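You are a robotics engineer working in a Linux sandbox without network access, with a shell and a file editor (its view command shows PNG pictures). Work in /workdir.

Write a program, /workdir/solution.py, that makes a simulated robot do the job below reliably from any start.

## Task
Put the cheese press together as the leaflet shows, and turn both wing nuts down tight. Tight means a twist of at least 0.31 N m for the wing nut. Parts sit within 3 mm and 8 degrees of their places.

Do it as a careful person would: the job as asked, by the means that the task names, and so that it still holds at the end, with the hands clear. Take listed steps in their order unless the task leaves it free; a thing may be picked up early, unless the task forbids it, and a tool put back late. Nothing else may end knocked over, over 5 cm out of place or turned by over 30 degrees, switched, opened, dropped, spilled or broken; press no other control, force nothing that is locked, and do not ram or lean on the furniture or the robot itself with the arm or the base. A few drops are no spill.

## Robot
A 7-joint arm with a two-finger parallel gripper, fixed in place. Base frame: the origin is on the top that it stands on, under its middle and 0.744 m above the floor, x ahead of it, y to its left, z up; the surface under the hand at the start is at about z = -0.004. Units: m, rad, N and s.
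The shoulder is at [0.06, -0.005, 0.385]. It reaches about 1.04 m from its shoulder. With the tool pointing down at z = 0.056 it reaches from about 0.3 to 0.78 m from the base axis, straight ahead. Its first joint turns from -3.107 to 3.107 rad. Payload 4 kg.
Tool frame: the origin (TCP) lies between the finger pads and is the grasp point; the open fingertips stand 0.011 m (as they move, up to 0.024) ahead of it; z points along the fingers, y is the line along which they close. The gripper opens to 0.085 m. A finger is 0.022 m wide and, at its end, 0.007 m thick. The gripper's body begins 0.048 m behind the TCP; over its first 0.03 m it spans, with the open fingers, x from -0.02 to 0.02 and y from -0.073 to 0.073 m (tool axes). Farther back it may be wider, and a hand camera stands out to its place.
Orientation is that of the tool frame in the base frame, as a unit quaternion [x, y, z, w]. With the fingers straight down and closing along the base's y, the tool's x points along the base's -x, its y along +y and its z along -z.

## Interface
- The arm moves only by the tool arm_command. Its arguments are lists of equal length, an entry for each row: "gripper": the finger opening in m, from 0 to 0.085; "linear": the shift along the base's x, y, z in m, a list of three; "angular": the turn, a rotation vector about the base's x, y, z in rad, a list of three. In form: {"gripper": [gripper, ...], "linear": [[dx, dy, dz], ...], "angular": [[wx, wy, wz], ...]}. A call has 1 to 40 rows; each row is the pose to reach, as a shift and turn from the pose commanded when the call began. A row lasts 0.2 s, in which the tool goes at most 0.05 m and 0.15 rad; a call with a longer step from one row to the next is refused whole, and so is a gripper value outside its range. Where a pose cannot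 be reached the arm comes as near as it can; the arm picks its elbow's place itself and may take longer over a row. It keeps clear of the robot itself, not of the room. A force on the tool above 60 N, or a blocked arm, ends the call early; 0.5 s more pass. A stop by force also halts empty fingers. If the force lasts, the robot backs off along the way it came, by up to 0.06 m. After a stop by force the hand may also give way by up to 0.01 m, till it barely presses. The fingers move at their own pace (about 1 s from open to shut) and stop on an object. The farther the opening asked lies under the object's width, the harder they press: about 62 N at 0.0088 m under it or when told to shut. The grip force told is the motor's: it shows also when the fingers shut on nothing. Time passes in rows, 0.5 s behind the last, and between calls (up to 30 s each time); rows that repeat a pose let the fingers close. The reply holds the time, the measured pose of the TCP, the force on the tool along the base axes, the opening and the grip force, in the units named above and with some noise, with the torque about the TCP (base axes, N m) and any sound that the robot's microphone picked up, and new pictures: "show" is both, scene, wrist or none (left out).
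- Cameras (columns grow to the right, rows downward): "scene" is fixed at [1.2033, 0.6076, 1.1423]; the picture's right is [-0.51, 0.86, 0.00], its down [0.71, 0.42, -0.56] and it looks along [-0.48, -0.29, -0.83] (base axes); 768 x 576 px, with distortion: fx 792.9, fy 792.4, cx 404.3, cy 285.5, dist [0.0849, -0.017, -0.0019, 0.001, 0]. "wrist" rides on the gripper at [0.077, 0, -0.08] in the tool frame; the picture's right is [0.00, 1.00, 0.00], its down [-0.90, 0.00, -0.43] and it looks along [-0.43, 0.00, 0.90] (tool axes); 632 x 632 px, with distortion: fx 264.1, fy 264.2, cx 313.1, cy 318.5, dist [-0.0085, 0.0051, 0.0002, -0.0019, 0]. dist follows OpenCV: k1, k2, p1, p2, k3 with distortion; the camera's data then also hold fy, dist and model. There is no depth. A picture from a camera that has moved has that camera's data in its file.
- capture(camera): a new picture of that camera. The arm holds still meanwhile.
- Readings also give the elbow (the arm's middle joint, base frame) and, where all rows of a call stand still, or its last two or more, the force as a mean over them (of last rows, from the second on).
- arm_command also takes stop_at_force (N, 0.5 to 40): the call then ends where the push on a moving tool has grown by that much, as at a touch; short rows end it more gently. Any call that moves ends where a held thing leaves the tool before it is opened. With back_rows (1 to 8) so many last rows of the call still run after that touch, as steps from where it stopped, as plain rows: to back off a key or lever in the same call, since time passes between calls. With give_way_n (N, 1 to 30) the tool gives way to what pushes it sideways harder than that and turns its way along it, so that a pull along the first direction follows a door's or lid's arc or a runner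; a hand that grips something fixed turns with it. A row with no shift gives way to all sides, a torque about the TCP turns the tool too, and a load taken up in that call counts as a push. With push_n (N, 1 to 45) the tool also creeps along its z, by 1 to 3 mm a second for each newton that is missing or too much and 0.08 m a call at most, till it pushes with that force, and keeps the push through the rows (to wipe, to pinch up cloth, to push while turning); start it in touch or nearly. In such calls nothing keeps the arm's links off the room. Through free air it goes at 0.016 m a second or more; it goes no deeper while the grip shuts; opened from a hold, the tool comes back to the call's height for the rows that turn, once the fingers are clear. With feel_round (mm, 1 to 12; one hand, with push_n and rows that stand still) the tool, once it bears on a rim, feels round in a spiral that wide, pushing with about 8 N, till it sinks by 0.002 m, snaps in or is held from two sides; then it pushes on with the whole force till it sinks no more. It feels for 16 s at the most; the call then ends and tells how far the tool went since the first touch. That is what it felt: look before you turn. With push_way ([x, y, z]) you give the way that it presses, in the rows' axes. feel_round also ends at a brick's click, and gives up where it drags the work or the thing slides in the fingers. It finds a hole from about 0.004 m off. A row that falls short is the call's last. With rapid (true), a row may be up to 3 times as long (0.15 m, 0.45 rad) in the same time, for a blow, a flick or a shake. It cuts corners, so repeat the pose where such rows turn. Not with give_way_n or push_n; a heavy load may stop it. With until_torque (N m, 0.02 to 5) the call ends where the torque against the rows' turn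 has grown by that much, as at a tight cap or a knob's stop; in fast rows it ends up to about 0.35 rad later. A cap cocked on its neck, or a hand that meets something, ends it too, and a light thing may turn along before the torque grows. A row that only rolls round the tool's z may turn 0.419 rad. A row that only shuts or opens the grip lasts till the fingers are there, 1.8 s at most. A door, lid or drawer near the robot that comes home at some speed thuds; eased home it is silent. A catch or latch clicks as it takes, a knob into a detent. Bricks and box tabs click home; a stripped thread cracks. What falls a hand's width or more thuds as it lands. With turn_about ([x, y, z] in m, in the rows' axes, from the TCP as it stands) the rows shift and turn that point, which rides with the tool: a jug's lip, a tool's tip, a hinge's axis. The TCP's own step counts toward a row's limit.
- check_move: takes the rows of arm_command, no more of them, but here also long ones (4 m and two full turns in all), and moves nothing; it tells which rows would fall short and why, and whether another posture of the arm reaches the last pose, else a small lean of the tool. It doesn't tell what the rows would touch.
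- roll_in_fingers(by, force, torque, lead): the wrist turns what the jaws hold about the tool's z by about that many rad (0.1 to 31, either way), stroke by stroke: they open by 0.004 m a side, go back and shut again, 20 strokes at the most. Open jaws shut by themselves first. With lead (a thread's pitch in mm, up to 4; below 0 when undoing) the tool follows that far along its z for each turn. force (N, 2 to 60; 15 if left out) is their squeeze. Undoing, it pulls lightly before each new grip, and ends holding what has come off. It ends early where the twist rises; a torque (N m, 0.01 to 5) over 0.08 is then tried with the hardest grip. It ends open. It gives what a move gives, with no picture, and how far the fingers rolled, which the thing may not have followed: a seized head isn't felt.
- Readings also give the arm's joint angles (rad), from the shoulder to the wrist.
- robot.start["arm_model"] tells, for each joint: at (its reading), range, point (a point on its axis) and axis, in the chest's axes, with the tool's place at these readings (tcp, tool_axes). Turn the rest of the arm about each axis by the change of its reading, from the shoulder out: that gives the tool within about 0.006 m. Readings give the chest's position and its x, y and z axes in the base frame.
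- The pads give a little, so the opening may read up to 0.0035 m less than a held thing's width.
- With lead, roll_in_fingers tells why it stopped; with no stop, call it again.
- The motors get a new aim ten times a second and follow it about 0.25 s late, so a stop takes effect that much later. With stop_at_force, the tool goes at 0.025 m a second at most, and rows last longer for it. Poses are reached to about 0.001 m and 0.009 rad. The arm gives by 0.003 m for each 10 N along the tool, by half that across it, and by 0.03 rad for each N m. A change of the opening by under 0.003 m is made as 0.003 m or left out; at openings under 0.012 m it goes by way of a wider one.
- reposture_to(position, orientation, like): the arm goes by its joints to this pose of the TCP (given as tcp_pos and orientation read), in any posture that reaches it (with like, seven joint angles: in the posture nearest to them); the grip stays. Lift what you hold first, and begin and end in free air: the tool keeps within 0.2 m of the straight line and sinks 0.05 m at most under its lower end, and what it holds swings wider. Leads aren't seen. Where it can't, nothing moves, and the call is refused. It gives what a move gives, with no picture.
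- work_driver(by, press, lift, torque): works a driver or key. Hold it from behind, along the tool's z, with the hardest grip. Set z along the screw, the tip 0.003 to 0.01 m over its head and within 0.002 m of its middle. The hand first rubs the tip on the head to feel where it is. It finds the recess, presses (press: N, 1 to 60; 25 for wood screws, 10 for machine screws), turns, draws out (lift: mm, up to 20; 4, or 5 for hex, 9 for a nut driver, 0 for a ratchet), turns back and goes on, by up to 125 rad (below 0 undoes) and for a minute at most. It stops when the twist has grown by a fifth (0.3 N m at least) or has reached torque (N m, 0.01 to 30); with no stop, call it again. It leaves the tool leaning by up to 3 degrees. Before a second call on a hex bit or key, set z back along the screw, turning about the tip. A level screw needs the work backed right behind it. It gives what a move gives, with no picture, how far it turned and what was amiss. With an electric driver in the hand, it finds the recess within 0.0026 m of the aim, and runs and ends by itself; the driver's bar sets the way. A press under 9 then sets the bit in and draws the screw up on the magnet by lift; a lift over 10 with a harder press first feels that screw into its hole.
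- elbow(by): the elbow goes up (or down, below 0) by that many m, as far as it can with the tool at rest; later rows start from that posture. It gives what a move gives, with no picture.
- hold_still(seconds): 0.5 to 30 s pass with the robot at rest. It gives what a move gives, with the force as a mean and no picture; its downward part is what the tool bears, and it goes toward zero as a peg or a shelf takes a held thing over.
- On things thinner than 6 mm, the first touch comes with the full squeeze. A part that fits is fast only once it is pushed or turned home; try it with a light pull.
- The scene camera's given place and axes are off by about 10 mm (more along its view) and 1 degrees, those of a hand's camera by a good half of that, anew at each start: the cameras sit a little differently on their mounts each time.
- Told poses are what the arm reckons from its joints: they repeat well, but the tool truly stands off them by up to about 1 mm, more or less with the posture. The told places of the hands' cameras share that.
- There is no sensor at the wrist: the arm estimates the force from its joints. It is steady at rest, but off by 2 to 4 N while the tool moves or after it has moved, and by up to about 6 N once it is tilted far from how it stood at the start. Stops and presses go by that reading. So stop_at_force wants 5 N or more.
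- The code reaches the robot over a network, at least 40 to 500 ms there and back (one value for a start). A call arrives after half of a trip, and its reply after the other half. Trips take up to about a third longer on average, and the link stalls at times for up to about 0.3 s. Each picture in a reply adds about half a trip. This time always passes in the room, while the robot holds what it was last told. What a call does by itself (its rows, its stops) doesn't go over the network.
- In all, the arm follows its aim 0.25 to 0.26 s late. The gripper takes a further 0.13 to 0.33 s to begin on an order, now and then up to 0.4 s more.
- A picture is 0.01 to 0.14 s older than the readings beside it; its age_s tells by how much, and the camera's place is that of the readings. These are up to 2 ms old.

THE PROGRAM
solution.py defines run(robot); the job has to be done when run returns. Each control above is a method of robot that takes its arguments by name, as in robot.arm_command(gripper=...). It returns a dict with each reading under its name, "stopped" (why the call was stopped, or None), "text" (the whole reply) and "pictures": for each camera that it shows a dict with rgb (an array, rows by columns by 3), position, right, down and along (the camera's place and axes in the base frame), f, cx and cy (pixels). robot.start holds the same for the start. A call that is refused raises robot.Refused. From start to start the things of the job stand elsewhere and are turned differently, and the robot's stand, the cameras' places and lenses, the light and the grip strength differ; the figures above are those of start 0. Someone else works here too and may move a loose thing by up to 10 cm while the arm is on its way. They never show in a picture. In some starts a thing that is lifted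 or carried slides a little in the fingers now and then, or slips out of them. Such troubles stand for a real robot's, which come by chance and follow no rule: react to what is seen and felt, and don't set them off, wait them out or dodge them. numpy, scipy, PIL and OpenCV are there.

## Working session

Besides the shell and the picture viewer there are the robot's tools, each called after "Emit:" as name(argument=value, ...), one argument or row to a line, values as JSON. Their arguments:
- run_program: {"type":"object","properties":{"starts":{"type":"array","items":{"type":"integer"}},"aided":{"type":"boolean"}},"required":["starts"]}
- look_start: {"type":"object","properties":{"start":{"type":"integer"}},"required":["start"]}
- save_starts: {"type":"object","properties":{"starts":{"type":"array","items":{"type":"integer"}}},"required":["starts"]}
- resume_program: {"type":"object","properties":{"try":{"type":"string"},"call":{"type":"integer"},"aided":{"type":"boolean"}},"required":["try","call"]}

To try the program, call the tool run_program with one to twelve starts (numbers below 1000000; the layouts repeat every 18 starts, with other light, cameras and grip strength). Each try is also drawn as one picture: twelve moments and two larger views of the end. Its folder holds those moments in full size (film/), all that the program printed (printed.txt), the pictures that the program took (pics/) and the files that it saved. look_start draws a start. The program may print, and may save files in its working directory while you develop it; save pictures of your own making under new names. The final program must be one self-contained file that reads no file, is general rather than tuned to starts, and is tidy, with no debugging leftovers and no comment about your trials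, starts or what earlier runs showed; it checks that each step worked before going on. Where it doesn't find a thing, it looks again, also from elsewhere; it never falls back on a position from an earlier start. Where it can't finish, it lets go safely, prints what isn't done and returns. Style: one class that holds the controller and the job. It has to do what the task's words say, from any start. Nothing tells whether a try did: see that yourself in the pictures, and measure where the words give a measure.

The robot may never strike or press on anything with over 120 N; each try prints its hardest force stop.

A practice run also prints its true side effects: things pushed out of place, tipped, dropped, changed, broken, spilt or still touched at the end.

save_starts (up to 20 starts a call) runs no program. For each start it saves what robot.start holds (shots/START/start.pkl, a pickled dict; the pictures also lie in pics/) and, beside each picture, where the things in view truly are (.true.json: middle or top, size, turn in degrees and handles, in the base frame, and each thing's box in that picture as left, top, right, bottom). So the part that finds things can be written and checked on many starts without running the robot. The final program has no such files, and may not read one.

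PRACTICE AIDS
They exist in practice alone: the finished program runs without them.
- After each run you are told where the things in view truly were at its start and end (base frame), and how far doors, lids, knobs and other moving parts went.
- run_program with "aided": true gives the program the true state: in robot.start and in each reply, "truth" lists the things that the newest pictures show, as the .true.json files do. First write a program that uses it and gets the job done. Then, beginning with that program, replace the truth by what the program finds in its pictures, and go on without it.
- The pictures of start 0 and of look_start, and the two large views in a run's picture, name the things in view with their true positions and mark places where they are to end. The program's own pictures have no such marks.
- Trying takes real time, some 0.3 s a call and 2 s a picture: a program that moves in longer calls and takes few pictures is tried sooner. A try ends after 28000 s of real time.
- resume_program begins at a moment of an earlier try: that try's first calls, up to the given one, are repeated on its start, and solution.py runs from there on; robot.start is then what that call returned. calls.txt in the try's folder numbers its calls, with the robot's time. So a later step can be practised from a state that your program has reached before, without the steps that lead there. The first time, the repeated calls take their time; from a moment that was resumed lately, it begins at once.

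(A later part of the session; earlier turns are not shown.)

```bash
cd /workdir && cut -c1-200 runs/055_start118/log.txt
```

```text
[32] mount [-5.  -1.  -3.9 -0.2 -2.8 -7. ] table -0.0028 scale 1.000 stand [397.5  19.4  13.7] yaw 5 tilt 0 sc 0.36 leaflet True scores []
[38]   seated True sc 0.60 [ 0.4 -0.   4.4] (err [-0.2 -0.3 -4.3] yaw -177 tilt 0)
[44]   seated True sc 0.62 [-0.2 -0.3  4.7] (err [ 1.   0.6 -5.3] yaw 2 tilt 0)
[44]   counted 1.98
[48]   straddle nut [307.7  12.4 208.8] yaw -179 tilt 0 sc 0.62 (err [0.7 1.4 0.8] yaw 2 tilt 0)
[54]   gauged -1 1.91 centre z 207.02
[55] >>>   truth sta 97.7 y-175|pus 85.0|pre 126.3 (-0.6 0.8)|spr 154.0|spr 154.0|top 177.3 (-0.6 0.8)|col 186.3|col 186.3|nut 207.7 y2|nut 206.7 y-177
[55]   counted 1.98
[60]   straddle nut [487.2  28.6 207.5] yaw -179 tilt 0 sc 0.64 (err [0.2 0.6 0.5] yaw -177 tilt 0)
[66]   gauged 1 2.51 centre z 206.42
[67] >>>   truth sta 97.7 y-175|pus 85.0|pre 126.3 (-0.6 1.0)|spr 154.0|spr 154.0|top 177.3 (-0.6 1.0)|col 186.3|col 186.3|nut 207.7 y2|nut 206.7 y-177
[77]   middle at z 195.0 [-0.38  0.66] -3.0
[84]   straddle nut [307.6  12.4 208.8] yaw 3 tilt 0 sc 0.60 (err [0.6 1.4 0.8] yaw 2 tilt 0)
[108]   nut -1 at -0.25 free
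[109] >>>   truth sta 97.7 y-175|pus 85.0|pre 126.3 (-0.6 1.1)|spr 154.0|spr 154.0|top 177.3 (-0.6 1.1)|col 186.3|col 186.3|nut 203.7 y113|nut 206.7 y-177
[114]   straddle nut [487.5  28.  206.9] yaw 2 tilt 0 sc 0.64 (err [ 0.5 -0.  -0.1] yaw -177 tilt 0)
[138]   nut 1 at 0.50 free
[139] >>>   truth sta 97.7 y-175|pus 85.0|pre 126.3 (-0.7 1.0)|spr 154.0|spr 154.0|top 177.3 (0.3 0.9)|col 186.3|col 186.3|nut 203.7 y113|nut 202.7 y-102
[144]   straddle nut [307.8  12.3 203.1] yaw 114 tilt 0 sc 0.62 (err [-0.2  0.3 -0.9] yaw 113 tilt 0)
[156]   nut -1 at 1.25 free
[157] >>>   truth sta 97.7 y-175|pus 85.0|pre 126.3 (-0.7 0.5)|spr 154.0|spr 154.0|top 177.3 (0.3 0.4)|col 186.3|col 186.3|nut 202.3 y112|nut 202.7 y-102
[162]   straddle nut [488.2  27.2 204.3] yaw 78 tilt 0 sc 0.61 (err [ 1.2 -0.8  1.3] yaw -102 tilt 0)
[174]   nut 1 at 2.00 free
[175] >>>   truth sta 97.7 y-175|pus 84.7|pre 126.0 (-0.6 0.3)|spr 154.0|spr 153.0|top 177.0 (0.3 0.3)|col 186.7|col 185.7|nut 202.3 y112|nut 201.3 y-102
[180]   straddle nut [308.1  12.  202.6] yaw 112 tilt 0 sc 0.60 (err [ 0.1 -0.   0.6] yaw 112 tilt 0)
[192]   nut -1 at 2.75 free
[193] >>>   truth sta 97.7 y-175|pus 84.0|pre 125.0 (-0.8 0.4)|spr 153.0|spr 153.0|top 176.0 (-0.8 0.4)|col 185.0|col 185.7|nut 200.7 y113|nut 201.3 y-102
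[198]   straddle nut [487.9  26.7 202.3] yaw 77 tilt 0 sc 0.57 (err [ 0.9 -0.3  1.3] yaw -102 tilt 0)
[205]   stroke True depth 8.84 w 0.0439 q [-0.15  0.54 -0.29  1.83  0.21  0.79 -0.04]
[210]   straddle nut [490.2  26.1 201.3] yaw 104 tilt 0 sc 0.53 (err [ 1.2 -0.9  0.3] yaw 104 tilt 0)
[216]   stroke True depth 8.88 w 0.0176 q [-0.32  0.59 -0.55  1.82  0.4   0.84  0.78]
[233]   wind True
[242]   nut 1 at 2.68 twist 0.51
[243] >>>   truth sta 97.7 y176|pus 84.0|pre 125.0 (4.3 13.0)|spr 153.0|spr 152.0|top 176.0 (4.3 13.0)|col 185.0|col 185.0|nut 200.7 y104|nut 200.7 y98
[248]   straddle nut [311.8  38.8 201.3] yaw 105 tilt 0 sc 0.62 (err [ 0.8 -0.2  0.3] yaw 104 tilt 0)
[251]   stroke True depth 9.03 w 0.0439 q [-0.13  0.24 -0.33  2.37  0.14  0.55 -0.4 ]
[255]   straddle nut [311.7  38.4 200.1] yaw 85 tilt 0 sc 0.55 (err [-0.3 -0.6 -0.9] yaw 85 tilt 0)
[261]   stroke True depth 9.04 w 0.018 q [-0.35  0.27 -0.59  2.36  0.27  0.57  0.54]
[279]   wind True
[288]   nut -1 at 2.84 twist 0.64
[289] >>>   truth sta 97.7 y174|pus 84.0|pre 125.0 (0.6 -2.6)|spr 152.3|spr 152.0|top 176.0 (0.6 -2.6)|col 185.0|col 185.0|nut 200.7 y83|nut 200.7 y96
[292]   straddle nut [311.9  39.2 200.9] yaw 83 tilt 0 sc 0.54 (err [ 0.9  0.2 -0.1] yaw 83 tilt 0)
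[298]   stroke True depth 9.05 w 0.0176 q [-0.33  0.27 -0.57  2.36  0.26  0.57  0.51]
[311]   wind True
[320]   nut -1 at 2.85 twist 0.54
[321] >>>   truth sta 97.7 y174|pus 84.0|pre 125.0 (0.6 -2.6)|spr 152.3|spr 152.0|top 176.0 (0.6 -2.6)|col 185.0|col 185.0|nut 200.7 y83|nut 200.7 y96
[326]   straddle nut [490.9  20.2 200.3] yaw 95 tilt 0 sc 0.54 (err [ 0.9  0.2 -0.7] yaw 96 tilt 0)
[332]   stroke True depth 8.90 w 0.0176 q [-0.3   0.58 -0.51  1.83  0.37  0.83  0.76]
[359]   wind True
[368]   nut 1 at 2.70 twist 0.68
[369] >>>   truth sta 97.7 y171|pus 84.0|pre 125.0 (2.1 6.1)|spr 152.3|spr 152.0|top 176.0 (2.1 6.1)|col 185.0|col 185.0|nut 200.7 y80|nut 200.7 y92
[371] >>> The press is put together, and both wing nuts are tight.
[372] >>> end sta 97.7 y171|pus 84.0|pre 125.0 (2.1 6.1)|spr 152.3|spr 152.0|top 176.0 (2.1 6.1)|col 185.0|col 185.0|nut 200.7 y80|nut 200.7 y92
[372] end t 2157.8 real 1606
```

```bash
cd /workdir && awk '$1>=199 && $1<=243' runs/055_start118/dev_calls.txt | cut -c1-250
```

```text
199 arm_command 2 {} t 1905.9 [0.4877, 0.0265, 0.2175] F [-0.37, 1.51, 0.15] T [-0.08, -0.17, 0.0] w 0.0544 0.1 q [-0.08  0.53 -0.2   1.84  0.13  0.79 -0.4 ] yaw -226  
200 arm_command 2 {} t 1907.8 [0.4879, 0.0274, 0.218] F [0.69, 2.85, 0.17] T [0.14, -0.23, -0.03] w 0.0439 35.1 q [-0.08  0.53 -0.2   1.83  0.13  0.79 -0.4 ] yaw -224  
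201 arm_command 40 {'until_torque': 0.4} t 1917.8 [0.4874, 0.027, 0.2177] F [-4.8, 2.1, 5.5] T [0.23, -0.37, 0.2] w 0.0439 34.8 q [ 0.16  0.51  0.15  1.86 -0.11  0.78 -1.46] yaw -1506  
202 arm_command 2 {} t 1919.9 [0.4874, 0.027, 0.2177] F [-1.78, 0.61, -1.06] T [0.18, -0.35, 0.08] w 0.0544 0.1 q [ 0.16  0.51  0.15  1.86 -0.11  0.78 -1.46] yaw -1506  
203 arm_command 15 {} t 1923.7 [0.488, 0.0267, 0.2175] F [-1.2, 2.0, -0.6] T [-0.11, -0.22, 0.04] w 0.0544 0.0 q [-0.4   0.63 -0.69  1.83  0.52  0.87  1.09] yaw 1637  
204 arm_command 2 {} t 1925.6 [0.4876, 0.0267, 0.2179] F [-1.72, 2.01, -0.06] T [-0.08, -0.22, 0.01] w 0.0439 35.2 q [-0.4   0.63 -0.69  1.83  0.52  0.88  1.09] yaw 1633  
205 arm_command 40 {'until_torque': 0.4} t 1932.0 [0.4889, 0.0264, 0.2174] F [0.1, 2.9, 0.5] T [-0.2, -0.38, -0.1] w 0.0439 34.1 q [-0.15  0.54 -0.29  1.83  0.21  0.79 -0.04] yaw 216 stopped in row 21: the torque grew by the amount asked; the command
206 arm_command 2 {} t 1933.7 [0.4875, 0.0263, 0.2173] F [-1.15, 1.73, 0.61] T [-0.07, -0.43, -0.06] w 0.0544 0.1 q [-0.15  0.54 -0.29  1.84  0.21  0.79 -0.04] yaw 216  
208 arm_command 12 {} t 1939.1 [0.4891, 0.0261, 0.2193] F [-1.7, 1.2, -1.0] T [-0.1, -0.21, 0.04] w 0.0544 0.1 q [-0.35  0.6  -0.6   1.82  0.44  0.85  0.91] yaw 1365  
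209 arm_command 2 {} t 1940.3 [0.4892, 0.0261, 0.2193] F [-1.69, 1.13, -1.04] T [-0.1, -0.22, 0.04] w 0.0544 0.1 q [-0.34  0.6  -0.6   1.82  0.44  0.85  0.91] yaw 1365  
210 arm_command 1 {'stop_at_force': 7} t 1941.4 [0.4898, 0.027, 0.2192] F [-1.5, 1.0, -0.6] T [-0.12, -0.26, 0.01] w 0.0544 0.1 q [-0.34  0.6  -0.59  1.82  0.44  0.85  0.9 ] yaw 1365  
211 arm_command 1 {} t 1942.4 [0.4898, 0.0269, 0.2192] F [-1.51, 1.03, -0.58] T [-0.13, -0.27, 0.03] w 0.0544 0.1 q [-0.34  0.6  -0.59  1.82  0.44  0.85  0.9 ] yaw 1365  
212 arm_command 1 {} t 1943.5 [0.4898, 0.0269, 0.2192] F [-1.53, 1.03, -0.56] T [-0.13, -0.25, 0.01] w 0.0544 0.0 q [-0.34  0.6  -0.59  1.82  0.44  0.85  0.9 ] yaw 1365  
213 arm_command 1 {} t 1944.5 [0.4898, 0.0269, 0.2192] F [-1.51, 1.03, -0.54] T [-0.12, -0.26, 0.01] w 0.0544 0.2 q [-0.34  0.6  -0.59  1.82  0.44  0.85  0.9 ] yaw 1365  
214 arm_command 1 {} t 1945.6 [0.4898, 0.0269, 0.2192] F [-1.5, 1.02, -0.56] T [-0.13, -0.27, 0.02] w 0.0544 0.1 q [-0.34  0.6  -0.59  1.82  0.44  0.85  0.9 ] yaw 1365  
215 arm_command 2 {} t 1947.8 [0.4897, 0.0268, 0.2191] F [-2.48, 1.03, 0.26] T [-0.09, -0.19, 0.04] w 0.0176 47.1 q [-0.34  0.6  -0.59  1.82  0.44  0.85  0.91] yaw 1365  
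216 arm_command 40 {'until_torque': 0.4} t 1952.0 [0.4902, 0.0261, 0.2192] F [-0.2, -0.3, -0.3] T [0.01, -0.03, -0.1] w 0.0176 46.0 q [-0.32  0.59 -0.55  1.82  0.4   0.84  0.78] yaw 1210 stopped in row 11: the torque grew by the amount asked; the com
217 arm_command 1 {} t 1953.0 [0.4903, 0.0261, 0.2192] F [-4.2, -2.5, 20.3] T [0.04, 0.14, -0.03] w 0.0176 45.9 q [-0.32  0.59 -0.55  1.82  0.4   0.84  0.78] yaw 1211  
218 arm_command 2 {} t 1954.3 [0.4903, 0.0261, 0.2192] F [-4.4, -2.5, 20.5] T [0.03, 0.15, -0.02] w 0.0176 45.9 q [-0.31  0.59 -0.55  1.82  0.4   0.84  0.78] yaw 1211  
219 arm_command 2 {} t 1955.5 [0.4903, 0.0261, 0.2192] F [-6.5, -1.7, 23.3] T [0.02, 0.18, 0.14] w 0.0176 45.7 q [-0.31  0.59 -0.55  1.82  0.4   0.84  0.78] yaw 1204  
220 arm_command 2 {} t 1956.8 [0.4903, 0.0262, 0.2192] F [-6.6, -1.5, 23.6] T [0.0, 0.21, 0.13] w 0.0176 45.6 q [-0.31  0.59 -0.55  1.82  0.4   0.84  0.77] yaw 1198  
221 arm_command 2 {} t 1958.0 [0.4903, 0.0262, 0.2192] F [-5.8, -1.6, 21.2] T [-0.02, 0.19, 0.49] w 0.0176 45.7 q [-0.31  0.59 -0.54  1.82  0.4   0.84  0.77] yaw 1198  
222 arm_command 2 {} t 1959.2 [0.4903, 0.0262, 0.2192] F [-5.9, -1.6, 21.2] T [-0.02, 0.18, 0.44] w 0.0176 46.5 q [-0.31  0.59 -0.54  1.82  0.4   0.84  0.77] yaw 1195  
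223 arm_command 2 {} t 1960.5 [0.4909, 0.0265, 0.2189] F [-6.1, -0.7, 21.9] T [-0.28, 0.03, 0.48] w 0.0176 46.2 q [-0.3   0.59 -0.54  1.82  0.4   0.84  0.76] yaw 1184  
224 arm_command 2 {} t 1961.7 [0.4908, 0.0265, 0.2189] F [-3.5, -0.9, 20.6] T [-0.14, 0.21, 0.69] w 0.0176 45.5 q [-0.3   0.59 -0.54  1.82  0.4   0.84  0.75] yaw 1179  
225 arm_command 1 {} t 1962.8 [0.4908, 0.0265, 0.2189] F [-3.53, -0.91, 20.29] T [-0.11, 0.2, 0.66] w 0.0176 46.0 q [-0.3   0.59 -0.54  1.82  0.4   0.84  0.75] yaw 1179  
226 arm_command 1 {} t 1963.8 [0.4908, 0.0265, 0.2188] F [-3.56, -0.83, 20.23] T [-0.13, 0.15, 0.66] w 0.0176 46.0 q [-0.3   0.59 -0.54  1.82  0.4   0.84  0.75] yaw 1179  
227 arm_command 1 {} t 1964.9 [0.4908, 0.0265, 0.2188] F [-3.57, -0.76, 20.19] T [-0.16, 0.16, 0.63] w 0.0176 46.0 q [-0.3   0.59 -0.54  1.82  0.4   0.84  0.75] yaw 1177  
228 arm_command 1 {} t 1965.9 [0.4908, 0.0265, 0.2188] F [-3.99, -0.43, 20.07] T [-0.27, 0.02, 0.52] w 0.0176 45.6 q [-0.3   0.59 -0.54  1.82  0.4   0.84  0.75] yaw 1177  
229 arm_command 2 {} t 1967.2 [0.4909, 0.0265, 0.2188] F [-4.0, -0.6, 20.1] T [-0.31, 0.02, 0.76] w 0.0176 46.2 q [-0.3   0.59 -0.53  1.82  0.4   0.84  0.75] yaw 1172  
230 arm_command 1 {} t 1968.2 [0.4909, 0.0265, 0.2188] F [-3.91, -0.59, 20.03] T [-0.25, 0.02, 0.71] w 0.0176 45.5 q [-0.3   0.59 -0.53  1.82  0.4   0.84  0.74] yaw 1172  
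231 arm_command 1 {} t 1969.2 [0.4909, 0.0265, 0.2188] F [-3.87, -0.54, 19.99] T [-0.29, 0.02, 0.67] w 0.0176 45.5 q [-0.3   0.59 -0.53  1.82  0.39  0.84  0.74] yaw 1172  
232 arm_command 1 {} t 1970.3 [0.4909, 0.0265, 0.2188] F [-3.88, -0.49, 19.98] T [-0.25, 0.02, 0.63] w 0.0176 46.2 q [-0.3   0.59 -0.53  1.82  0.39  0.84  0.74] yaw 1169  
233 arm_command 1 {} t 1971.3 [0.4909, 0.0265, 0.2188] F [-3.89, -0.47, 19.95] T [-0.24, 0.0, 0.61] w 0.0176 46.3 q [-0.3   0.59 -0.53  1.82  0.39  0.84  0.74] yaw 1169  
234 arm_command 1 {} t 1972.4 [0.4909, 0.0265, 0.2188] F [-3.88, -0.41, 19.92] T [-0.28, 0.02, 0.58] w 0.0176 45.9 q [-0.3   0.59 -0.53  1.82  0.39  0.84  0.74] yaw 1168  
235 arm_command 1 {} t 1973.4 [0.4909, 0.0265, 0.2188] F [-3.84, -0.38, 19.85] T [-0.29, -0.02, 0.55] w 0.0176 45.9 q [-0.3   0.59 -0.53  1.82  0.39  0.84  0.74] yaw 1168  
236 arm_command 1 {} t 1974.5 [0.491, 0.0265, 0.2188] F [-3.78, -0.36, 19.82] T [-0.24, 0.0, 0.52] w 0.0176 46.2 q [-0.3   0.59 -0.53  1.82  0.39  0.84  0.74] yaw 1165  
237 arm_command 1 {} t 1975.5 [0.491, 0.0265, 0.2188] F [-3.72, -0.36, 19.83] T [-0.25, 0.04, 0.49] w 0.0176 46.6 q [-0.3   0.59 -0.53  1.82  0.39  0.84  0.74] yaw 1165  
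238 arm_command 2 {} t 1978.0 [0.4909, 0.0265, 0.2188] F [-0.84, 0.23, -0.45] T [-0.17, -0.1, 0.02] w 0.0544 0.0 q [-0.3   0.59 -0.53  1.82  0.39  0.84  0.74] yaw 1165  
239 arm_command 1 {} t 1979.0 [0.4909, 0.0265, 0.2188] F [-0.86, 0.18, -0.58] T [-0.16, -0.11, 0.02] w 0.0544 0.0 q [-0.3   0.59 -0.53  1.82  0.39  0.84  0.74] yaw 1165  
240 arm_command 1 {} t 1980.0 [0.4909, 0.0265, 0.2188] F [-0.86, 0.17, -0.57] T [-0.16, -0.11, 0.02] w 0.0544 0.1 q [-0.3   0.59 -0.53  1.82  0.39  0.84  0.74] yaw 1165  
241 arm_command 1 {} t 1981.1 [0.4909, 0.0265, 0.2188] F [-0.86, 0.16, -0.58] T [-0.16, -0.1, 0.02] w 0.0544 0.1 q [-0.3   0.59 -0.53  1.82  0.39  0.84  0.74] yaw 1165  
242 arm_command 1 {} t 1982.1 [0.4909, 0.0265, 0.2188] F [-0.85, 0.15, -0.59] T [-0.16, -0.12, 0.02] w 0.0544 0.0 q [-0.3   0.59 -0.53  1.82  0.39  0.84  0.74] yaw 1165  
```

```bash
cd /workdir && awk '$1>=326 && $1<=368' runs/055_start118/dev_calls.txt | sed 's/ q \[.*\] yaw/ yaw/' | cut -c1-200; grep -h until_torque runs/054_start123/dev_calls.txt runs/055_start118/dev_calls.txt | sed 's/ q \[.*\] yaw/ yaw/' | cut -c1-200
```

```text
326 arm_command 9 {'stop_at_force': 7} t 2103.7 [0.4911, 0.0206, 0.2181] F [-2.0, 1.5, -0.6] T [-0.19, -0.34, 0.13] w 0.0544 0.1 yaw 1213  
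327 arm_command 1 {} t 2104.8 [0.4912, 0.0205, 0.2186] F [-1.96, 1.51, -0.59] T [-0.17, -0.36, 0.13] w 0.0544 0.1 yaw 1213  
328 arm_command 1 {} t 2105.8 [0.4912, 0.0205, 0.2185] F [-1.96, 1.5, -0.58] T [-0.17, -0.34, 0.13] w 0.0544 0.1 yaw 1213  
329 arm_command 1 {} t 2106.9 [0.4912, 0.0205, 0.2185] F [-1.97, 1.49, -0.58] T [-0.17, -0.35, 0.12] w 0.0544 0.0 yaw 1213  
330 arm_command 1 {} t 2107.9 [0.4912, 0.0205, 0.2185] F [-1.97, 1.5, -0.57] T [-0.19, -0.36, 0.13] w 0.0544 0.0 yaw 1213  
331 arm_command 2 {} t 2110.2 [0.4906, 0.0204, 0.2184] F [-2.77, 1.11, 0.07] T [0.03, -0.39, 0.07] w 0.018 48.3 yaw 1213  
332 arm_command 40 {'until_torque': 0.4} t 2113.0 [0.4906, 0.0204, 0.2185] F [-2.7, 1.7, -0.4] T [0.03, -0.55, 0.04] w 0.0176 47.3 yaw 1150 stopped in row 6: the torque grew by the amount asked; the c
333 arm_command 1 {} t 2114.0 [0.4906, 0.0203, 0.2185] F [-9.1, 0.0, 19.7] T [0.15, -0.33, 0.0] w 0.0176 47.4 yaw 1150  
334 arm_command 2 {} t 2115.3 [0.4906, 0.0204, 0.2185] F [-10.3, -0.5, 22.5] T [0.11, -0.36, 0.29] w 0.0176 46.6 yaw 1148  
335 arm_command 2 {} t 2116.5 [0.4906, 0.0204, 0.2184] F [-10.1, -0.3, 22.5] T [0.09, -0.34, 0.29] w 0.0176 46.9 yaw 1146  
336 arm_command 2 {} t 2117.8 [0.4906, 0.0204, 0.2184] F [-10.3, -0.6, 22.7] T [0.12, -0.35, 0.49] w 0.0176 47.5 yaw 1143  
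337 arm_command 2 {} t 2119.0 [0.4909, 0.0205, 0.2184] F [-8.8, -1.4, 20.4] T [0.23, -0.3, 0.66] w 0.0176 47.2 yaw 1136  
338 arm_command 2 {} t 2120.3 [0.4913, 0.0204, 0.2185] F [-8.9, -1.5, 21.6] T [0.23, -0.25, 0.59] w 0.0176 46.8 yaw 1126  
339 arm_command 2 {} t 2121.5 [0.4913, 0.0204, 0.2185] F [-8.3, -0.7, 21.0] T [0.23, -0.27, 0.7] w 0.0176 47.3 yaw 1122  
340 arm_command 2 {} t 2122.8 [0.4914, 0.0204, 0.2185] F [-6.7, -1.6, 20.6] T [0.29, -0.22, 0.71] w 0.0176 48.0 yaw 1119  
341 arm_command 2 {} t 2124.0 [0.4921, 0.0206, 0.2185] F [-4.3, -1.0, 17.1] T [0.07, -0.37, 0.52] w 0.0176 47.2 yaw 1098  
342 arm_command 2 {} t 2125.2 [0.4922, 0.0206, 0.2185] F [-6.8, -1.6, 19.4] T [0.29, -0.41, 0.58] w 0.0176 46.7 yaw 1096  
343 arm_command 2 {} t 2126.5 [0.4922, 0.0206, 0.2185] F [-6.6, -1.9, 20.1] T [0.26, -0.26, 0.83] w 0.0176 47.6 yaw 1094  
344 arm_command 1 {} t 2127.5 [0.4922, 0.0206, 0.2185] F [-6.68, -1.88, 20.27] T [0.26, -0.23, 0.8] w 0.0176 47.0 yaw 1094  
345 arm_command 1 {} t 2128.6 [0.4922, 0.0206, 0.2185] F [-6.69, -1.83, 20.22] T [0.26, -0.25, 0.76] w 0.0176 47.2 yaw 1094  
346 arm_command 1 {} t 2129.6 [0.4922, 0.0206, 0.2185] F [-6.73, -1.77, 20.25] T [0.27, -0.23, 0.72] w 0.0176 47.3 yaw 1091  
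347 arm_command 1 {} t 2130.7 [0.4922, 0.0206, 0.2185] F [-6.73, -1.73, 20.24] T [0.27, -0.26, 0.68] w 0.0176 46.9 yaw 1089  
348 arm_command 2 {} t 2131.9 [0.4924, 0.0206, 0.2185] F [-6.8, -1.1, 18.7] T [0.11, -0.58, 0.73] w 0.0176 47.6 yaw 1084  
349 arm_command 2 {} t 2133.1 [0.4926, 0.0207, 0.2185] F [-6.0, -1.2, 18.1] T [0.14, -0.3, 0.67] w 0.0176 47.8 yaw 1079  
350 arm_command 2 {} t 2134.4 [0.4928, 0.0206, 0.2183] F [-3.4, -1.4, 17.6] T [0.17, -0.31, 0.76] w 0.0176 47.5 yaw 1073  
351 arm_command 1 {} t 2135.4 [0.4928, 0.0206, 0.2183] F [-4.12, -1.75, 18.77] T [0.16, -0.33, 0.74] w 0.0176 47.4 yaw 1072  
352 arm_command 1 {} t 2136.5 [0.4928, 0.0206, 0.2183] F [-4.12, -1.74, 18.74] T [0.18, -0.34, 0.7] w 0.0176 47.5 yaw 1072  
353 arm_command 1 {} t 2137.5 [0.4928, 0.0206, 0.2183] F [-4.13, -1.75, 18.72] T [0.15, -0.35, 0.68] w 0.0176 47.6 yaw 1071  
354 arm_command 1 {} t 2138.6 [0.4928, 0.0206, 0.2183] F [-4.16, -1.78, 18.72] T [0.17, -0.33, 0.67] w 0.0176 47.4 yaw 1071  
355 arm_command 2 {} t 2139.8 [0.4928, 0.0206, 0.2183] F [-4.1, -1.9, 18.6] T [0.12, -0.34, 0.82] w 0.0176 47.2 yaw 1068  
356 arm_command 1 {} t 2140.8 [0.4928, 0.0206, 0.2183] F [-4.2, -1.93, 18.81] T [0.14, -0.32, 0.78] w 0.0176 48.1 yaw 1066  
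357 arm_command 1 {} t 2141.9 [0.4928, 0.0206, 0.2183] F [-4.23, -1.95, 18.79] T [0.15, -0.34, 0.76] w 0.0176 47.7 yaw 1066  
358 arm_command 1 {} t 2142.9 [0.4928, 0.0206, 0.2183] F [-4.22, -1.93, 18.77] T [0.16, -0.34, 0.82] w 0.0176 47.4 yaw 1063  
359 arm_command 1 {} t 2144.0 [0.4928, 0.0206, 0.2183] F [-4.17, -2.0, 18.77] T [0.17, -0.36, 0.81] w 0.0176 47.4 yaw 1063  
360 arm_command 1 {} t 2145.0 [0.4928, 0.0206, 0.2183] F [-4.2, -1.98, 18.78] T [0.19, -0.34, 0.79] w 0.0176 47.8 yaw 1063  
361 arm_command 1 {} t 2146.1 [0.4928, 0.0205, 0.2183] F [-4.14, -1.95, 18.74] T [0.2, -0.31, 0.74] w 0.0176 47.5 yaw 1063  
362 arm_command 1 {} t 2147.1 [0.4928, 0.0205, 0.2183] F [-4.06, -1.94, 18.76] T [0.21, -0.32, 0.71] w 0.0176 47.3 yaw 1063  
363 arm_command 1 {} t 2148.2 [0.4928, 0.0205, 0.2183] F [-4.01, -1.97, 18.76] T [0.22, -0.29, 0.72] w 0.0176 47.7 yaw 1062  
364 arm_command 2 {} t 2150.6 [0.4928, 0.0205, 0.2183] F [-2.98, -1.13, -0.54] T [0.26, -0.47, 0.07] w 0.0544 0.0 yaw 1065  
365 arm_command 1 {} t 2151.7 [0.4928, 0.0205, 0.2183] F [-2.94, -1.14, -0.64] T [0.25, -0.48, 0.07] w 0.0544 0.2 yaw 1065  
366 arm_command 1 {} t 2152.7 [0.4928, 0.0205, 0.2183] F [-2.97, -1.13, -0.61] T [0.24, -0.49, 0.06] w 0.0544 0.1 yaw 1065  
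367 arm_command 1 {} t 2153.8 [0.4928, 0.0205, 0.2183] F [-2.99, -1.16, -0.61] T [0.25, -0.48, 0.06] w 0.0544 0.0 yaw 1065  
368 arm_command 1 {} t 2154.8 [0.4928, 0.0205, 0.2183] F [-2.98, -1.17, -0.61] T [0.25, -0.48, 0.06] w 0.0544 0.1 yaw 1065  
89 arm_command 40 {'until_torque': 0.4} t 1286.7 [0.3025, 0.0634, 0.2196] F [-1.9, -2.4, 15.2] T [0.28, 0.3, 0.12] w 0.0428 43.0 yaw -1310  
93 arm_command 40 {'until_torque': 0.4} t 1304.4 [0.3016, 0.0632, 0.219] F [0.3, -1.2, 1.3] T [0.21, 0.11, 0.09] w 0.0428 36.6 yaw -303 stopped in row 28: the torque grew by the amount asked; the comm
103 arm_command 40 {'until_torque': 0.4} t 1325.7 [0.3023, 0.063, 0.2208] F [-2.8, 3.1, 6.7] T [0.18, 0.1, -0.02] w 0.0177 60.5 yaw 86  
110 arm_command 40 {'until_torque': 0.4} t 1349.8 [0.3018, 0.0635, 0.2195] F [-3.6, 2.9, 9.5] T [-0.16, 0.08, -0.05] w 0.0428 45.8 yaw -1317  
114 arm_command 40 {'until_torque': 0.4} t 1366.7 [0.3017, 0.0633, 0.2195] F [-4.3, 2.4, 12.2] T [-0.06, 0.23, 0.02] w 0.0428 43.3 yaw -1317  
118 arm_command 40 {'until_torque': 0.4} t 1383.2 [0.302, 0.0633, 0.2187] F [-6.1, 2.8, 13.6] T [-0.14, -0.24, 0.05] w 0.0428 43.4 yaw -1317  
122 arm_command 40 {'until_torque': 0.4} t 1399.8 [0.302, 0.0636, 0.2178] F [-4.8, 2.9, 8.6] T [-0.02, -0.06, -0.07] w 0.0428 43.0 yaw -1314  
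126 arm_command 40 {'until_torque': 0.4} t 1416.4 [0.3021, 0.0628, 0.218] F [-5.4, 1.1, 13.1] T [-0.32, 0.03, -0.01] w 0.0428 43.2 yaw 1110  
136 arm_command 40 {'until_torque': 0.4} t 1440.4 [0.4774, 0.0678, 0.2192] F [-2.4, -1.1, 7.5] T [0.05, -0.02, 0.21] w 0.0428 42.8 yaw -1409  
140 arm_command 40 {'until_torque': 0.4} t 1457.0 [0.4776, 0.0676, 0.2182] F [-1.1, -0.9, 7.7] T [-0.1, 0.06, 0.08] w 0.0428 42.5 yaw -1409  
144 arm_command 40 {'until_torque': 0.4} t 1466.2 [0.4776, 0.0681, 0.2177] F [0.1, 1.2, 0.7] T [-0.27, -0.01, 0.03] w 0.0428 42.5 yaw 1450 stopped in row 5: the torque grew by the amount asked; the co
154 arm_command 40 {'until_torque': 0.4} t 1491.7 [0.4779, 0.0684, 0.2201] F [-4.5, -1.8, 5.4] T [-0.15, -0.2, -0.05] w 0.0177 59.5 yaw -1283  
161 arm_command 40 {'until_torque': 0.4} t 1512.4 [0.4776, 0.068, 0.2178] F [-0.5, 0.6, 7.1] T [0.0, 0.05, 0.04] w 0.0428 42.4 yaw -1408  
165 arm_command 40 {'until_torque': 0.4} t 1528.5 [0.4775, 0.0684, 0.2165] F [0.5, -1.1, 7.6] T [0.0, 0.49, -0.12] w 0.0428 43.2 yaw -1407  
169 arm_command 40 {'until_torque': 0.4} t 1546.2 [0.4776, 0.0688, 0.2158] F [-0.3, 1.3, 8.9] T [0.05, 0.28, -0.08] w 0.0428 45.3 yaw -1405  
173 arm_command 40 {'until_torque': 0.4} t 1562.2 [0.4777, 0.0681, 0.2151] F [0.4, 0.5, 8.2] T [0.1, 0.18, -0.04] w 0.0428 44.9 yaw -1407  
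177 arm_command 40 {'until_torque': 0.4} t 1581.8 [0.4776, 0.0679, 0.2148] F [-1.9, -0.5, 7.8] T [0.06, 0.16, -0.07] w 0.0428 45.4 yaw 1233  
187 arm_command 40 {'until_torque': 0.4} t 1611.1 [0.3024, 0.0629, 0.2168] F [-4.2, 0.6, 14.1] T [-0.17, 0.15, 0.02] w 0.0428 39.8 yaw -1310  
191 arm_command 40 {'until_torque': 0.4} t 1627.8 [0.3024, 0.0626, 0.2152] F [-4.9, -0.1, 11.3] T [0.38, 0.09, 0.08] w 0.0428 43.2 yaw -1311  
195 arm_command 40 {'until_torque': 0.4} t 1644.0 [0.3025, 0.0632, 0.2149] F [-3.9, -0.6, 11.0] T [0.09, 0.21, -0.14] w 0.0428 36.4 yaw 1139  
205 arm_command 40 {'until_torque': 0.4} t 1669.3 [0.4779, 0.0673, 0.2151] F [-0.9, -2.1, 9.9] T [0.17, 0.23, 0.02] w 0.0428 42.9 yaw -1402  
209 arm_command 40 {'until_torque': 0.4} t 1688.7 [0.4778, 0.0676, 0.214] F [-0.9, -1.0, 9.5] T [0.14, 0.11, 0.14] w 0.0428 42.2 yaw -1402  
213 arm_command 40 {'until_torque': 0.4} t 1704.8 [0.4778, 0.0681, 0.2137] F [-3.1, 1.2, 8.3] T [-0.12, -0.09, 0.0] w 0.0428 42.6 yaw 1243  
223 arm_command 40 {'until_torque': 0.4} t 1728.7 [0.3026, 0.0629, 0.2135] F [-1.6, 0.0, 9.8] T [0.03, 0.0, 0.0] w 0.0428 43.9 yaw -1317  
227 arm_command 40 {'until_torque': 0.4} t 1744.3 [0.3025, 0.063, 0.2129] F [-2.3, -0.2, 8.6] T [0.03, -0.05, 0.08] w 0.0428 44.1 yaw -1310  
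231 arm_command 40 {'until_torque': 0.4} t 1761.5 [0.3024, 0.0632, 0.2128] F [-0.9, -1.4, 1.4] T [0.15, -0.12, 0.13] w 0.0428 45.0 yaw 1300 stopped in row 34: the torque grew by the amount asked; the 
241 arm_command 40 {'until_torque': 0.4} t 1774.9 [0.3032, 0.0629, 0.2148] F [-0.7, 0.7, 0.3] T [-0.08, -0.08, -0.06] w 0.0177 60.4 yaw 2410 stopped in row 4: the torque grew by the amount asked; the 
277 arm_command 40 {'until_torque': 0.4} t 1825.0 [0.4778, 0.0681, 0.2122] F [-1.3, 0.9, 7.1] T [0.1, 0.18, 0.18] w 0.0428 42.9 yaw -1408  
281 arm_command 40 {'until_torque': 0.4} t 1833.3 [0.4776, 0.0671, 0.2119] F [-3.0, -0.5, 2.2] T [-0.07, -0.55, 0.01] w 0.0428 44.5 yaw 1651 stopped in row 4: the torque grew by the amount asked; the 
291 arm_command 40 {'until_torque': 0.4} t 1849.0 [0.4776, 0.0679, 0.2148] F [0.8, 2.4, 0.9] T [-0.11, 0.09, 0.08] w 0.0177 62.9 yaw -376 stopped in row 4: the torque grew by the amount asked; the com
333 arm_command 40 {'until_torque': 0.4} t 1898.2 [0.3021, 0.0686, 0.2132] F [-0.4, 0.8, -0.6] T [-0.19, 0.11, 0.03] w 0.0179 67.5 yaw 2353 stopped in row 4: the torque grew by the amount asked; the c
381 arm_command 40 {'until_torque': 0.4} t 1952.1 [0.479, 0.0671, 0.2165] F [-0.4, -2.4, 1.0] T [0.4, -0.19, 0.18] w 0.0173 61.1 yaw -394 stopped in row 4: the torque grew by the amount asked; the com
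87 arm_command 40 {'until_torque': 0.4} t 1491.7 [0.3074, 0.0111, 0.2236] F [-3.9, -3.3, 8.3] T [-0.31, -0.06, -0.09] w 0.0439 33.2 yaw -1514  
91 arm_command 40 {'until_torque': 0.4} t 1510.7 [0.3073, 0.0119, 0.2225] F [-1.9, 1.1, 9.5] T [-0.2, 0.02, 0.15] w 0.0439 34.6 yaw -1520  
95 arm_command 40 {'until_torque': 0.4} t 1530.1 [0.3075, 0.0119, 0.222] F [-2.7, -0.9, 7.8] T [-0.05, -0.01, 0.06] w 0.0439 34.1 yaw -1517  
99 arm_command 40 {'until_torque': 0.4} t 1547.9 [0.3076, 0.0117, 0.221] F [-1.5, 1.4, 8.8] T [-0.3, 0.1, 0.05] w 0.0439 36.0 yaw -1517  
103 arm_command 40 {'until_torque': 0.4} t 1566.2 [0.3076, 0.0112, 0.2207] F [-4.8, -1.8, 7.0] T [-0.1, -0.28, -0.01] w 0.0439 35.2 yaw -1517  
107 arm_command 40 {'until_torque': 0.4} t 1583.6 [0.3074, 0.0118, 0.2205] F [-2.1, 0.4, 8.5] T [-0.07, -0.13, -0.08] w 0.0439 35.3 yaw 413  
117 arm_command 40 {'until_torque': 0.4} t 1612.1 [0.487, 0.0274, 0.2217] F [-3.4, 1.5, 4.7] T [-0.02, -0.19, -0.04] w 0.0439 36.2 yaw -1503  
121 arm_command 40 {'until_torque': 0.4} t 1628.8 [0.4872, 0.0274, 0.2212] F [-3.6, 0.0, 6.6] T [-0.01, 0.09, -0.01] w 0.0439 34.3 yaw -1504  
125 arm_command 40 {'until_torque': 0.4} t 1649.0 [0.4873, 0.0273, 0.2204] F [-5.5, 0.8, 6.0] T [-0.17, -0.43, 0.05] w 0.0439 34.6 yaw -1501  
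129 arm_command 40 {'until_torque': 0.4} t 1665.8 [0.4873, 0.0276, 0.2201] F [-2.7, 0.3, 8.1] T [-0.14, -0.21, -0.09] w 0.0439 35.6 yaw -1503  
133 arm_command 40 {'until_torque': 0.4} t 1683.0 [0.4871, 0.0277, 0.2189] F [-5.3, -0.2, 5.8] T [0.09, -0.34, 0.08] w 0.0439 33.9 yaw -1504  
137 arm_command 40 {'until_torque': 0.4} t 1702.0 [0.4877, 0.0276, 0.2191] F [-3.8, 1.3, 6.7] T [-0.16, -0.11, 0.06] w 0.0439 34.8 yaw -229  
147 arm_command 40 {'until_torque': 0.4} t 1729.0 [0.3079, 0.0126, 0.2183] F [-4.8, 2.1, 10.2] T [-0.18, -0.5, -0.09] w 0.0439 35.0 yaw -1523  
151 arm_command 40 {'until_torque': 0.4} t 1748.0 [0.3079, 0.0123, 0.2177] F [-3.4, 1.3, 6.7] T [-0.17, -0.24, -0.02] w 0.0439 35.3 yaw -1520  
155 arm_command 40 {'until_torque': 0.4} t 1765.3 [0.3075, 0.0122, 0.217] F [-3.9, 0.3, 8.6] T [0.07, -0.47, -0.05] w 0.0439 35.1 yaw 415  
165 arm_command 40 {'until_torque': 0.4} t 1791.5 [0.4875, 0.0269, 0.2198] F [-3.6, 1.0, 6.8] T [-0.06, -0.16, -0.08] w 0.0439 34.8 yaw -1504  
169 arm_command 40 {'until_torque': 0.4} t 1808.5 [0.4874, 0.028, 0.219] F [-6.5, 2.5, 4.0] T [-0.28, -0.44, -0.01] w 0.0439 34.4 yaw -1503  
173 arm_command 40 {'until_torque': 0.4} t 1825.5 [0.4873, 0.0277, 0.2179] F [-4.7, 2.6, 4.9] T [-0.05, -0.13, 0.07] w 0.0439 35.6 yaw -220  
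183 arm_command 40 {'until_torque': 0.4} t 1854.4 [0.308, 0.0125, 0.2181] F [-3.3, 0.9, 7.6] T [-0.16, -0.31, 0.11] w 0.0439 34.7 yaw -1523  
187 arm_command 40 {'until_torque': 0.4} t 1871.3 [0.308, 0.0122, 0.2173] F [-4.1, 0.0, 8.5] T [0.05, -0.37, 0.12] w 0.0439 35.4 yaw -1524  
191 arm_command 40 {'until_torque': 0.4} t 1889.9 [0.3076, 0.0122, 0.2165] F [-2.5, 0.7, 9.5] T [-0.27, -0.07, 0.19] w 0.0439 35.6 yaw 397  
201 arm_command 40 {'until_torque': 0.4} t 1917.8 [0.4874, 0.027, 0.2177] F [-4.8, 2.1, 5.5] T [0.23, -0.37, 0.2] w 0.0439 34.8 yaw -1506  
205 arm_command 40 {'until_torque': 0.4} t 1932.0 [0.4889, 0.0264, 0.2174] F [0.1, 2.9, 0.5] T [-0.2, -0.38, -0.1] w 0.0439 34.1 yaw 216 stopped in row 21: the torque grew by the amount asked; the com
216 arm_command 40 {'until_torque': 0.4} t 1952.0 [0.4902, 0.0261, 0.2192] F [-0.2, -0.3, -0.3] T [0.01, -0.03, -0.1] w 0.0176 46.0 yaw 1210 stopped in row 11: the torque grew by the amount asked; the
251 arm_command 40 {'until_torque': 0.4} t 2001.5 [0.3126, 0.0389, 0.2166] F [0.2, -0.7, 2.0] T [0.03, -0.31, 0.01] w 0.0439 35.5 yaw -90 stopped in row 11: the torque grew by the amount asked; the co
261 arm_command 40 {'until_torque': 0.4} t 2018.0 [0.3118, 0.0387, 0.2177] F [-0.5, 0.8, 0.5] T [-0.03, -0.22, -0.09] w 0.018 51.7 yaw 994 stopped in row 5: the torque grew by the amount asked; the co
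298 arm_command 40 {'until_torque': 0.4} t 2064.7 [0.312, 0.0397, 0.2189] F [-2.8, 0.8, -1.3] T [0.13, -0.51, -0.1] w 0.0176 46.1 yaw 960 stopped in row 5: the torque grew by the amount asked; the com
332 arm_command 40 {'until_torque': 0.4} t 2113.0 [0.4906, 0.0204, 0.2185] F [-2.7, 1.7, -0.4] T [0.03, -0.55, 0.04] w 0.0176 47.3 yaw 1150 stopped in row 6: the torque grew by the amount asked; the c
```

```bash
cd /workdir && awk '($1>=282 && $1<=299) || ($1>=242 && $1<=248)' runs/055_start118/dev_calls.txt | sed 's/ q \[.*\] yaw/ yaw/' | cut -c1-170;  awk '($1>=101 && $1<=110)' runs/054_start123/dev_calls.txt | sed 's/ q \[.*\] yaw/ yaw/' | cut -c1-170; grep -n "def fingertip" -A6 src/*.py
```

```text
242 arm_command 1 {} t 1982.1 [0.4909, 0.0265, 0.2188] F [-0.85, 0.15, -0.59] T [-0.16, -0.12, 0.02] w 0.0544 0.0 yaw 1165  
244 arm_command 2 {} t 1983.9 [0.4896, 0.0261, 0.258] F [-0.6, 0.5, -2.6] T [-0.05, -0.04, -0.09] w 0.0544 0.1 yaw 1148  
245 arm_command 11 {} t 1986.9 [0.3079, 0.0119, 0.2557] F [-0.36, 0.35, -2.43] T [0.01, -0.16, -0.03] w 0.0544 0.0 yaw 399  
247 arm_command 3 {} t 1992.2 [0.3121, 0.0395, 0.2559] F [0.1, 2.5, -2.5] T [-0.15, -0.17, -0.01] w 0.0544 0.1 yaw 259  
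248 arm_command 8 {'stop_at_force': 7} t 1994.6 [0.3118, 0.0389, 0.2161] F [0.0, 1.6, 0.1] T [-0.11, -0.12, 0.02] w 0.0544 0.0 yaw 259  
282 arm_command 1 {} t 2042.7 [0.3119, 0.0392, 0.2176] F [-5.71, 0.67, 29.97] T [-0.19, -0.11, 0.45] w 0.018 51.4 yaw 913  
283 arm_command 1 {} t 2043.7 [0.3119, 0.0392, 0.2176] F [-5.73, 0.7, 29.92] T [-0.18, -0.09, 0.42] w 0.018 51.5 yaw 911  
284 arm_command 2 {} t 2046.4 [0.3113, 0.0392, 0.2176] F [-1.47, 1.54, -0.69] T [-0.05, -0.26, -0.16] w 0.0547 0.1 yaw 913  
285 arm_command 1 {} t 2047.5 [0.3113, 0.0392, 0.2176] F [-1.43, 1.56, -0.76] T [-0.05, -0.27, -0.15] w 0.0547 0.0 yaw 913  
286 arm_command 1 {} t 2048.5 [0.3113, 0.0392, 0.2176] F [-1.42, 1.54, -0.75] T [-0.05, -0.25, -0.16] w 0.0547 0.1 yaw 913  
287 arm_command 1 {} t 2049.5 [0.3113, 0.0392, 0.2176] F [-1.4, 1.55, -0.75] T [-0.05, -0.26, -0.16] w 0.0547 0.1 yaw 913  
288 arm_command 1 {} t 2050.6 [0.3113, 0.0392, 0.2176] F [-1.39, 1.57, -0.74] T [-0.06, -0.26, -0.15] w 0.0547 0.1 yaw 913  
291 arm_command 3 {} t 2054.7 [0.3116, 0.0387, 0.2191] F [-0.7, 0.3, -0.1] T [0.1, -0.21, -0.17] w 0.0547 0.2 yaw 999  
292 arm_command 1 {'stop_at_force': 7} t 2055.7 [0.3124, 0.0396, 0.2189] F [-0.4, 0.7, -0.7] T [0.0, -0.14, -0.19] w 0.0547 0.1 yaw 997  
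293 arm_command 1 {} t 2056.8 [0.3124, 0.0396, 0.2189] F [-0.36, 0.69, -0.77] T [0.0, -0.14, -0.19] w 0.0547 0.0 yaw 997  
294 arm_command 1 {} t 2057.8 [0.3124, 0.0396, 0.2189] F [-0.33, 0.69, -0.8] T [0.0, -0.14, -0.2] w 0.0547 0.1 yaw 997  
295 arm_command 1 {} t 2058.9 [0.3124, 0.0396, 0.2189] F [-0.27, 0.71, -0.82] T [-0.01, -0.14, -0.2] w 0.0547 0.0 yaw 997  
296 arm_command 1 {} t 2059.9 [0.3124, 0.0396, 0.2189] F [-0.27, 0.71, -0.83] T [-0.01, -0.14, -0.18] w 0.0547 0.0 yaw 997  
297 arm_command 2 {} t 2062.6 [0.3121, 0.0398, 0.2189] F [-0.88, 0.73, -0.93] T [0.07, -0.18, -0.19] w 0.018 46.5 yaw 1003  
298 arm_command 40 {'until_torque': 0.4} t 2064.7 [0.312, 0.0397, 0.2189] F [-2.8, 0.8, -1.3] T [0.13, -0.51, -0.1] w 0.0176 46.1 yaw 960 stopped in row 5: the torque gre
299 arm_command 1 {} t 2065.8 [0.312, 0.0397, 0.2189] F [-8.1, -1.7, 30.0] T [0.17, -0.32, -0.17] w 0.0176 45.9 yaw 960  
101 arm_command 1 {} t 1314.9 [0.3033, 0.0628, 0.2211] F [-0.21, 0.34, 1.49] T [0.11, 0.0, -0.04] w 0.0536 0.0 yaw 883  
102 arm_command 2 {} t 1317.0 [0.3022, 0.0635, 0.221] F [-0.77, 1.58, 0.56] T [0.09, 0.01, -0.02] w 0.0177 60.0 yaw 883  
103 arm_command 40 {'until_torque': 0.4} t 1325.7 [0.3023, 0.063, 0.2208] F [-2.8, 3.1, 6.7] T [0.18, 0.1, -0.02] w 0.0177 60.5 yaw 86  
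104 arm_command 2 {} t 1327.9 [0.3023, 0.063, 0.2208] F [-0.19, 0.34, -1.81] T [0.21, 0.07, -0.06] w 0.0531 0.1 yaw 84  
106 arm_command 19 {} t 1334.3 [0.3034, 0.0628, 0.22] F [-1.2, 0.2, -0.4] T [0.14, -0.15, -0.09] w 0.0531 0.1 yaw 2032  
107 arm_command 1 {'stop_at_force': 7} t 1335.1 [0.3035, 0.0629, 0.22] F [-1.1, 0.2, -0.5] T [0.15, -0.12, -0.11] w 0.0531 0.1 yaw 2029  
108 arm_command 1 {} t 1335.9 [0.3035, 0.0629, 0.22] F [-1.11, 0.24, -0.46] T [0.13, -0.13, -0.09] w 0.0531 0.1 yaw 2029  
109 arm_command 2 {} t 1337.5 [0.3022, 0.0623, 0.2203] F [-1.7, -0.47, -0.02] T [0.17, 0.05, -0.12] w 0.0428 45.2 yaw 2029  
110 arm_command 40 {'until_torque': 0.4} t 1349.8 [0.3018, 0.0635, 0.2195] F [-3.6, 2.9, 9.5] T [-0.16, 0.08, -0.05] w 0.0428 45.8 yaw -1317  
src/30_vision.py:7:def fingertip(opening):
src/30_vision.py-8-    """How far the fingertips stand ahead of the TCP; they swing on a parallelogram."""
src/30_vision.py-9-    return np.sqrt(0.0568 ** 2 - (opening / 2 - 0.00544) ** 2) - 0.0325
src/30_vision.py-10-
src/30_vision.py-11-
src/30_vision.py-12-def told_pose(picture):
src/30_vision.py-13-    axes = np.array([picture['right'], picture['down'], picture['along']], float).T
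```

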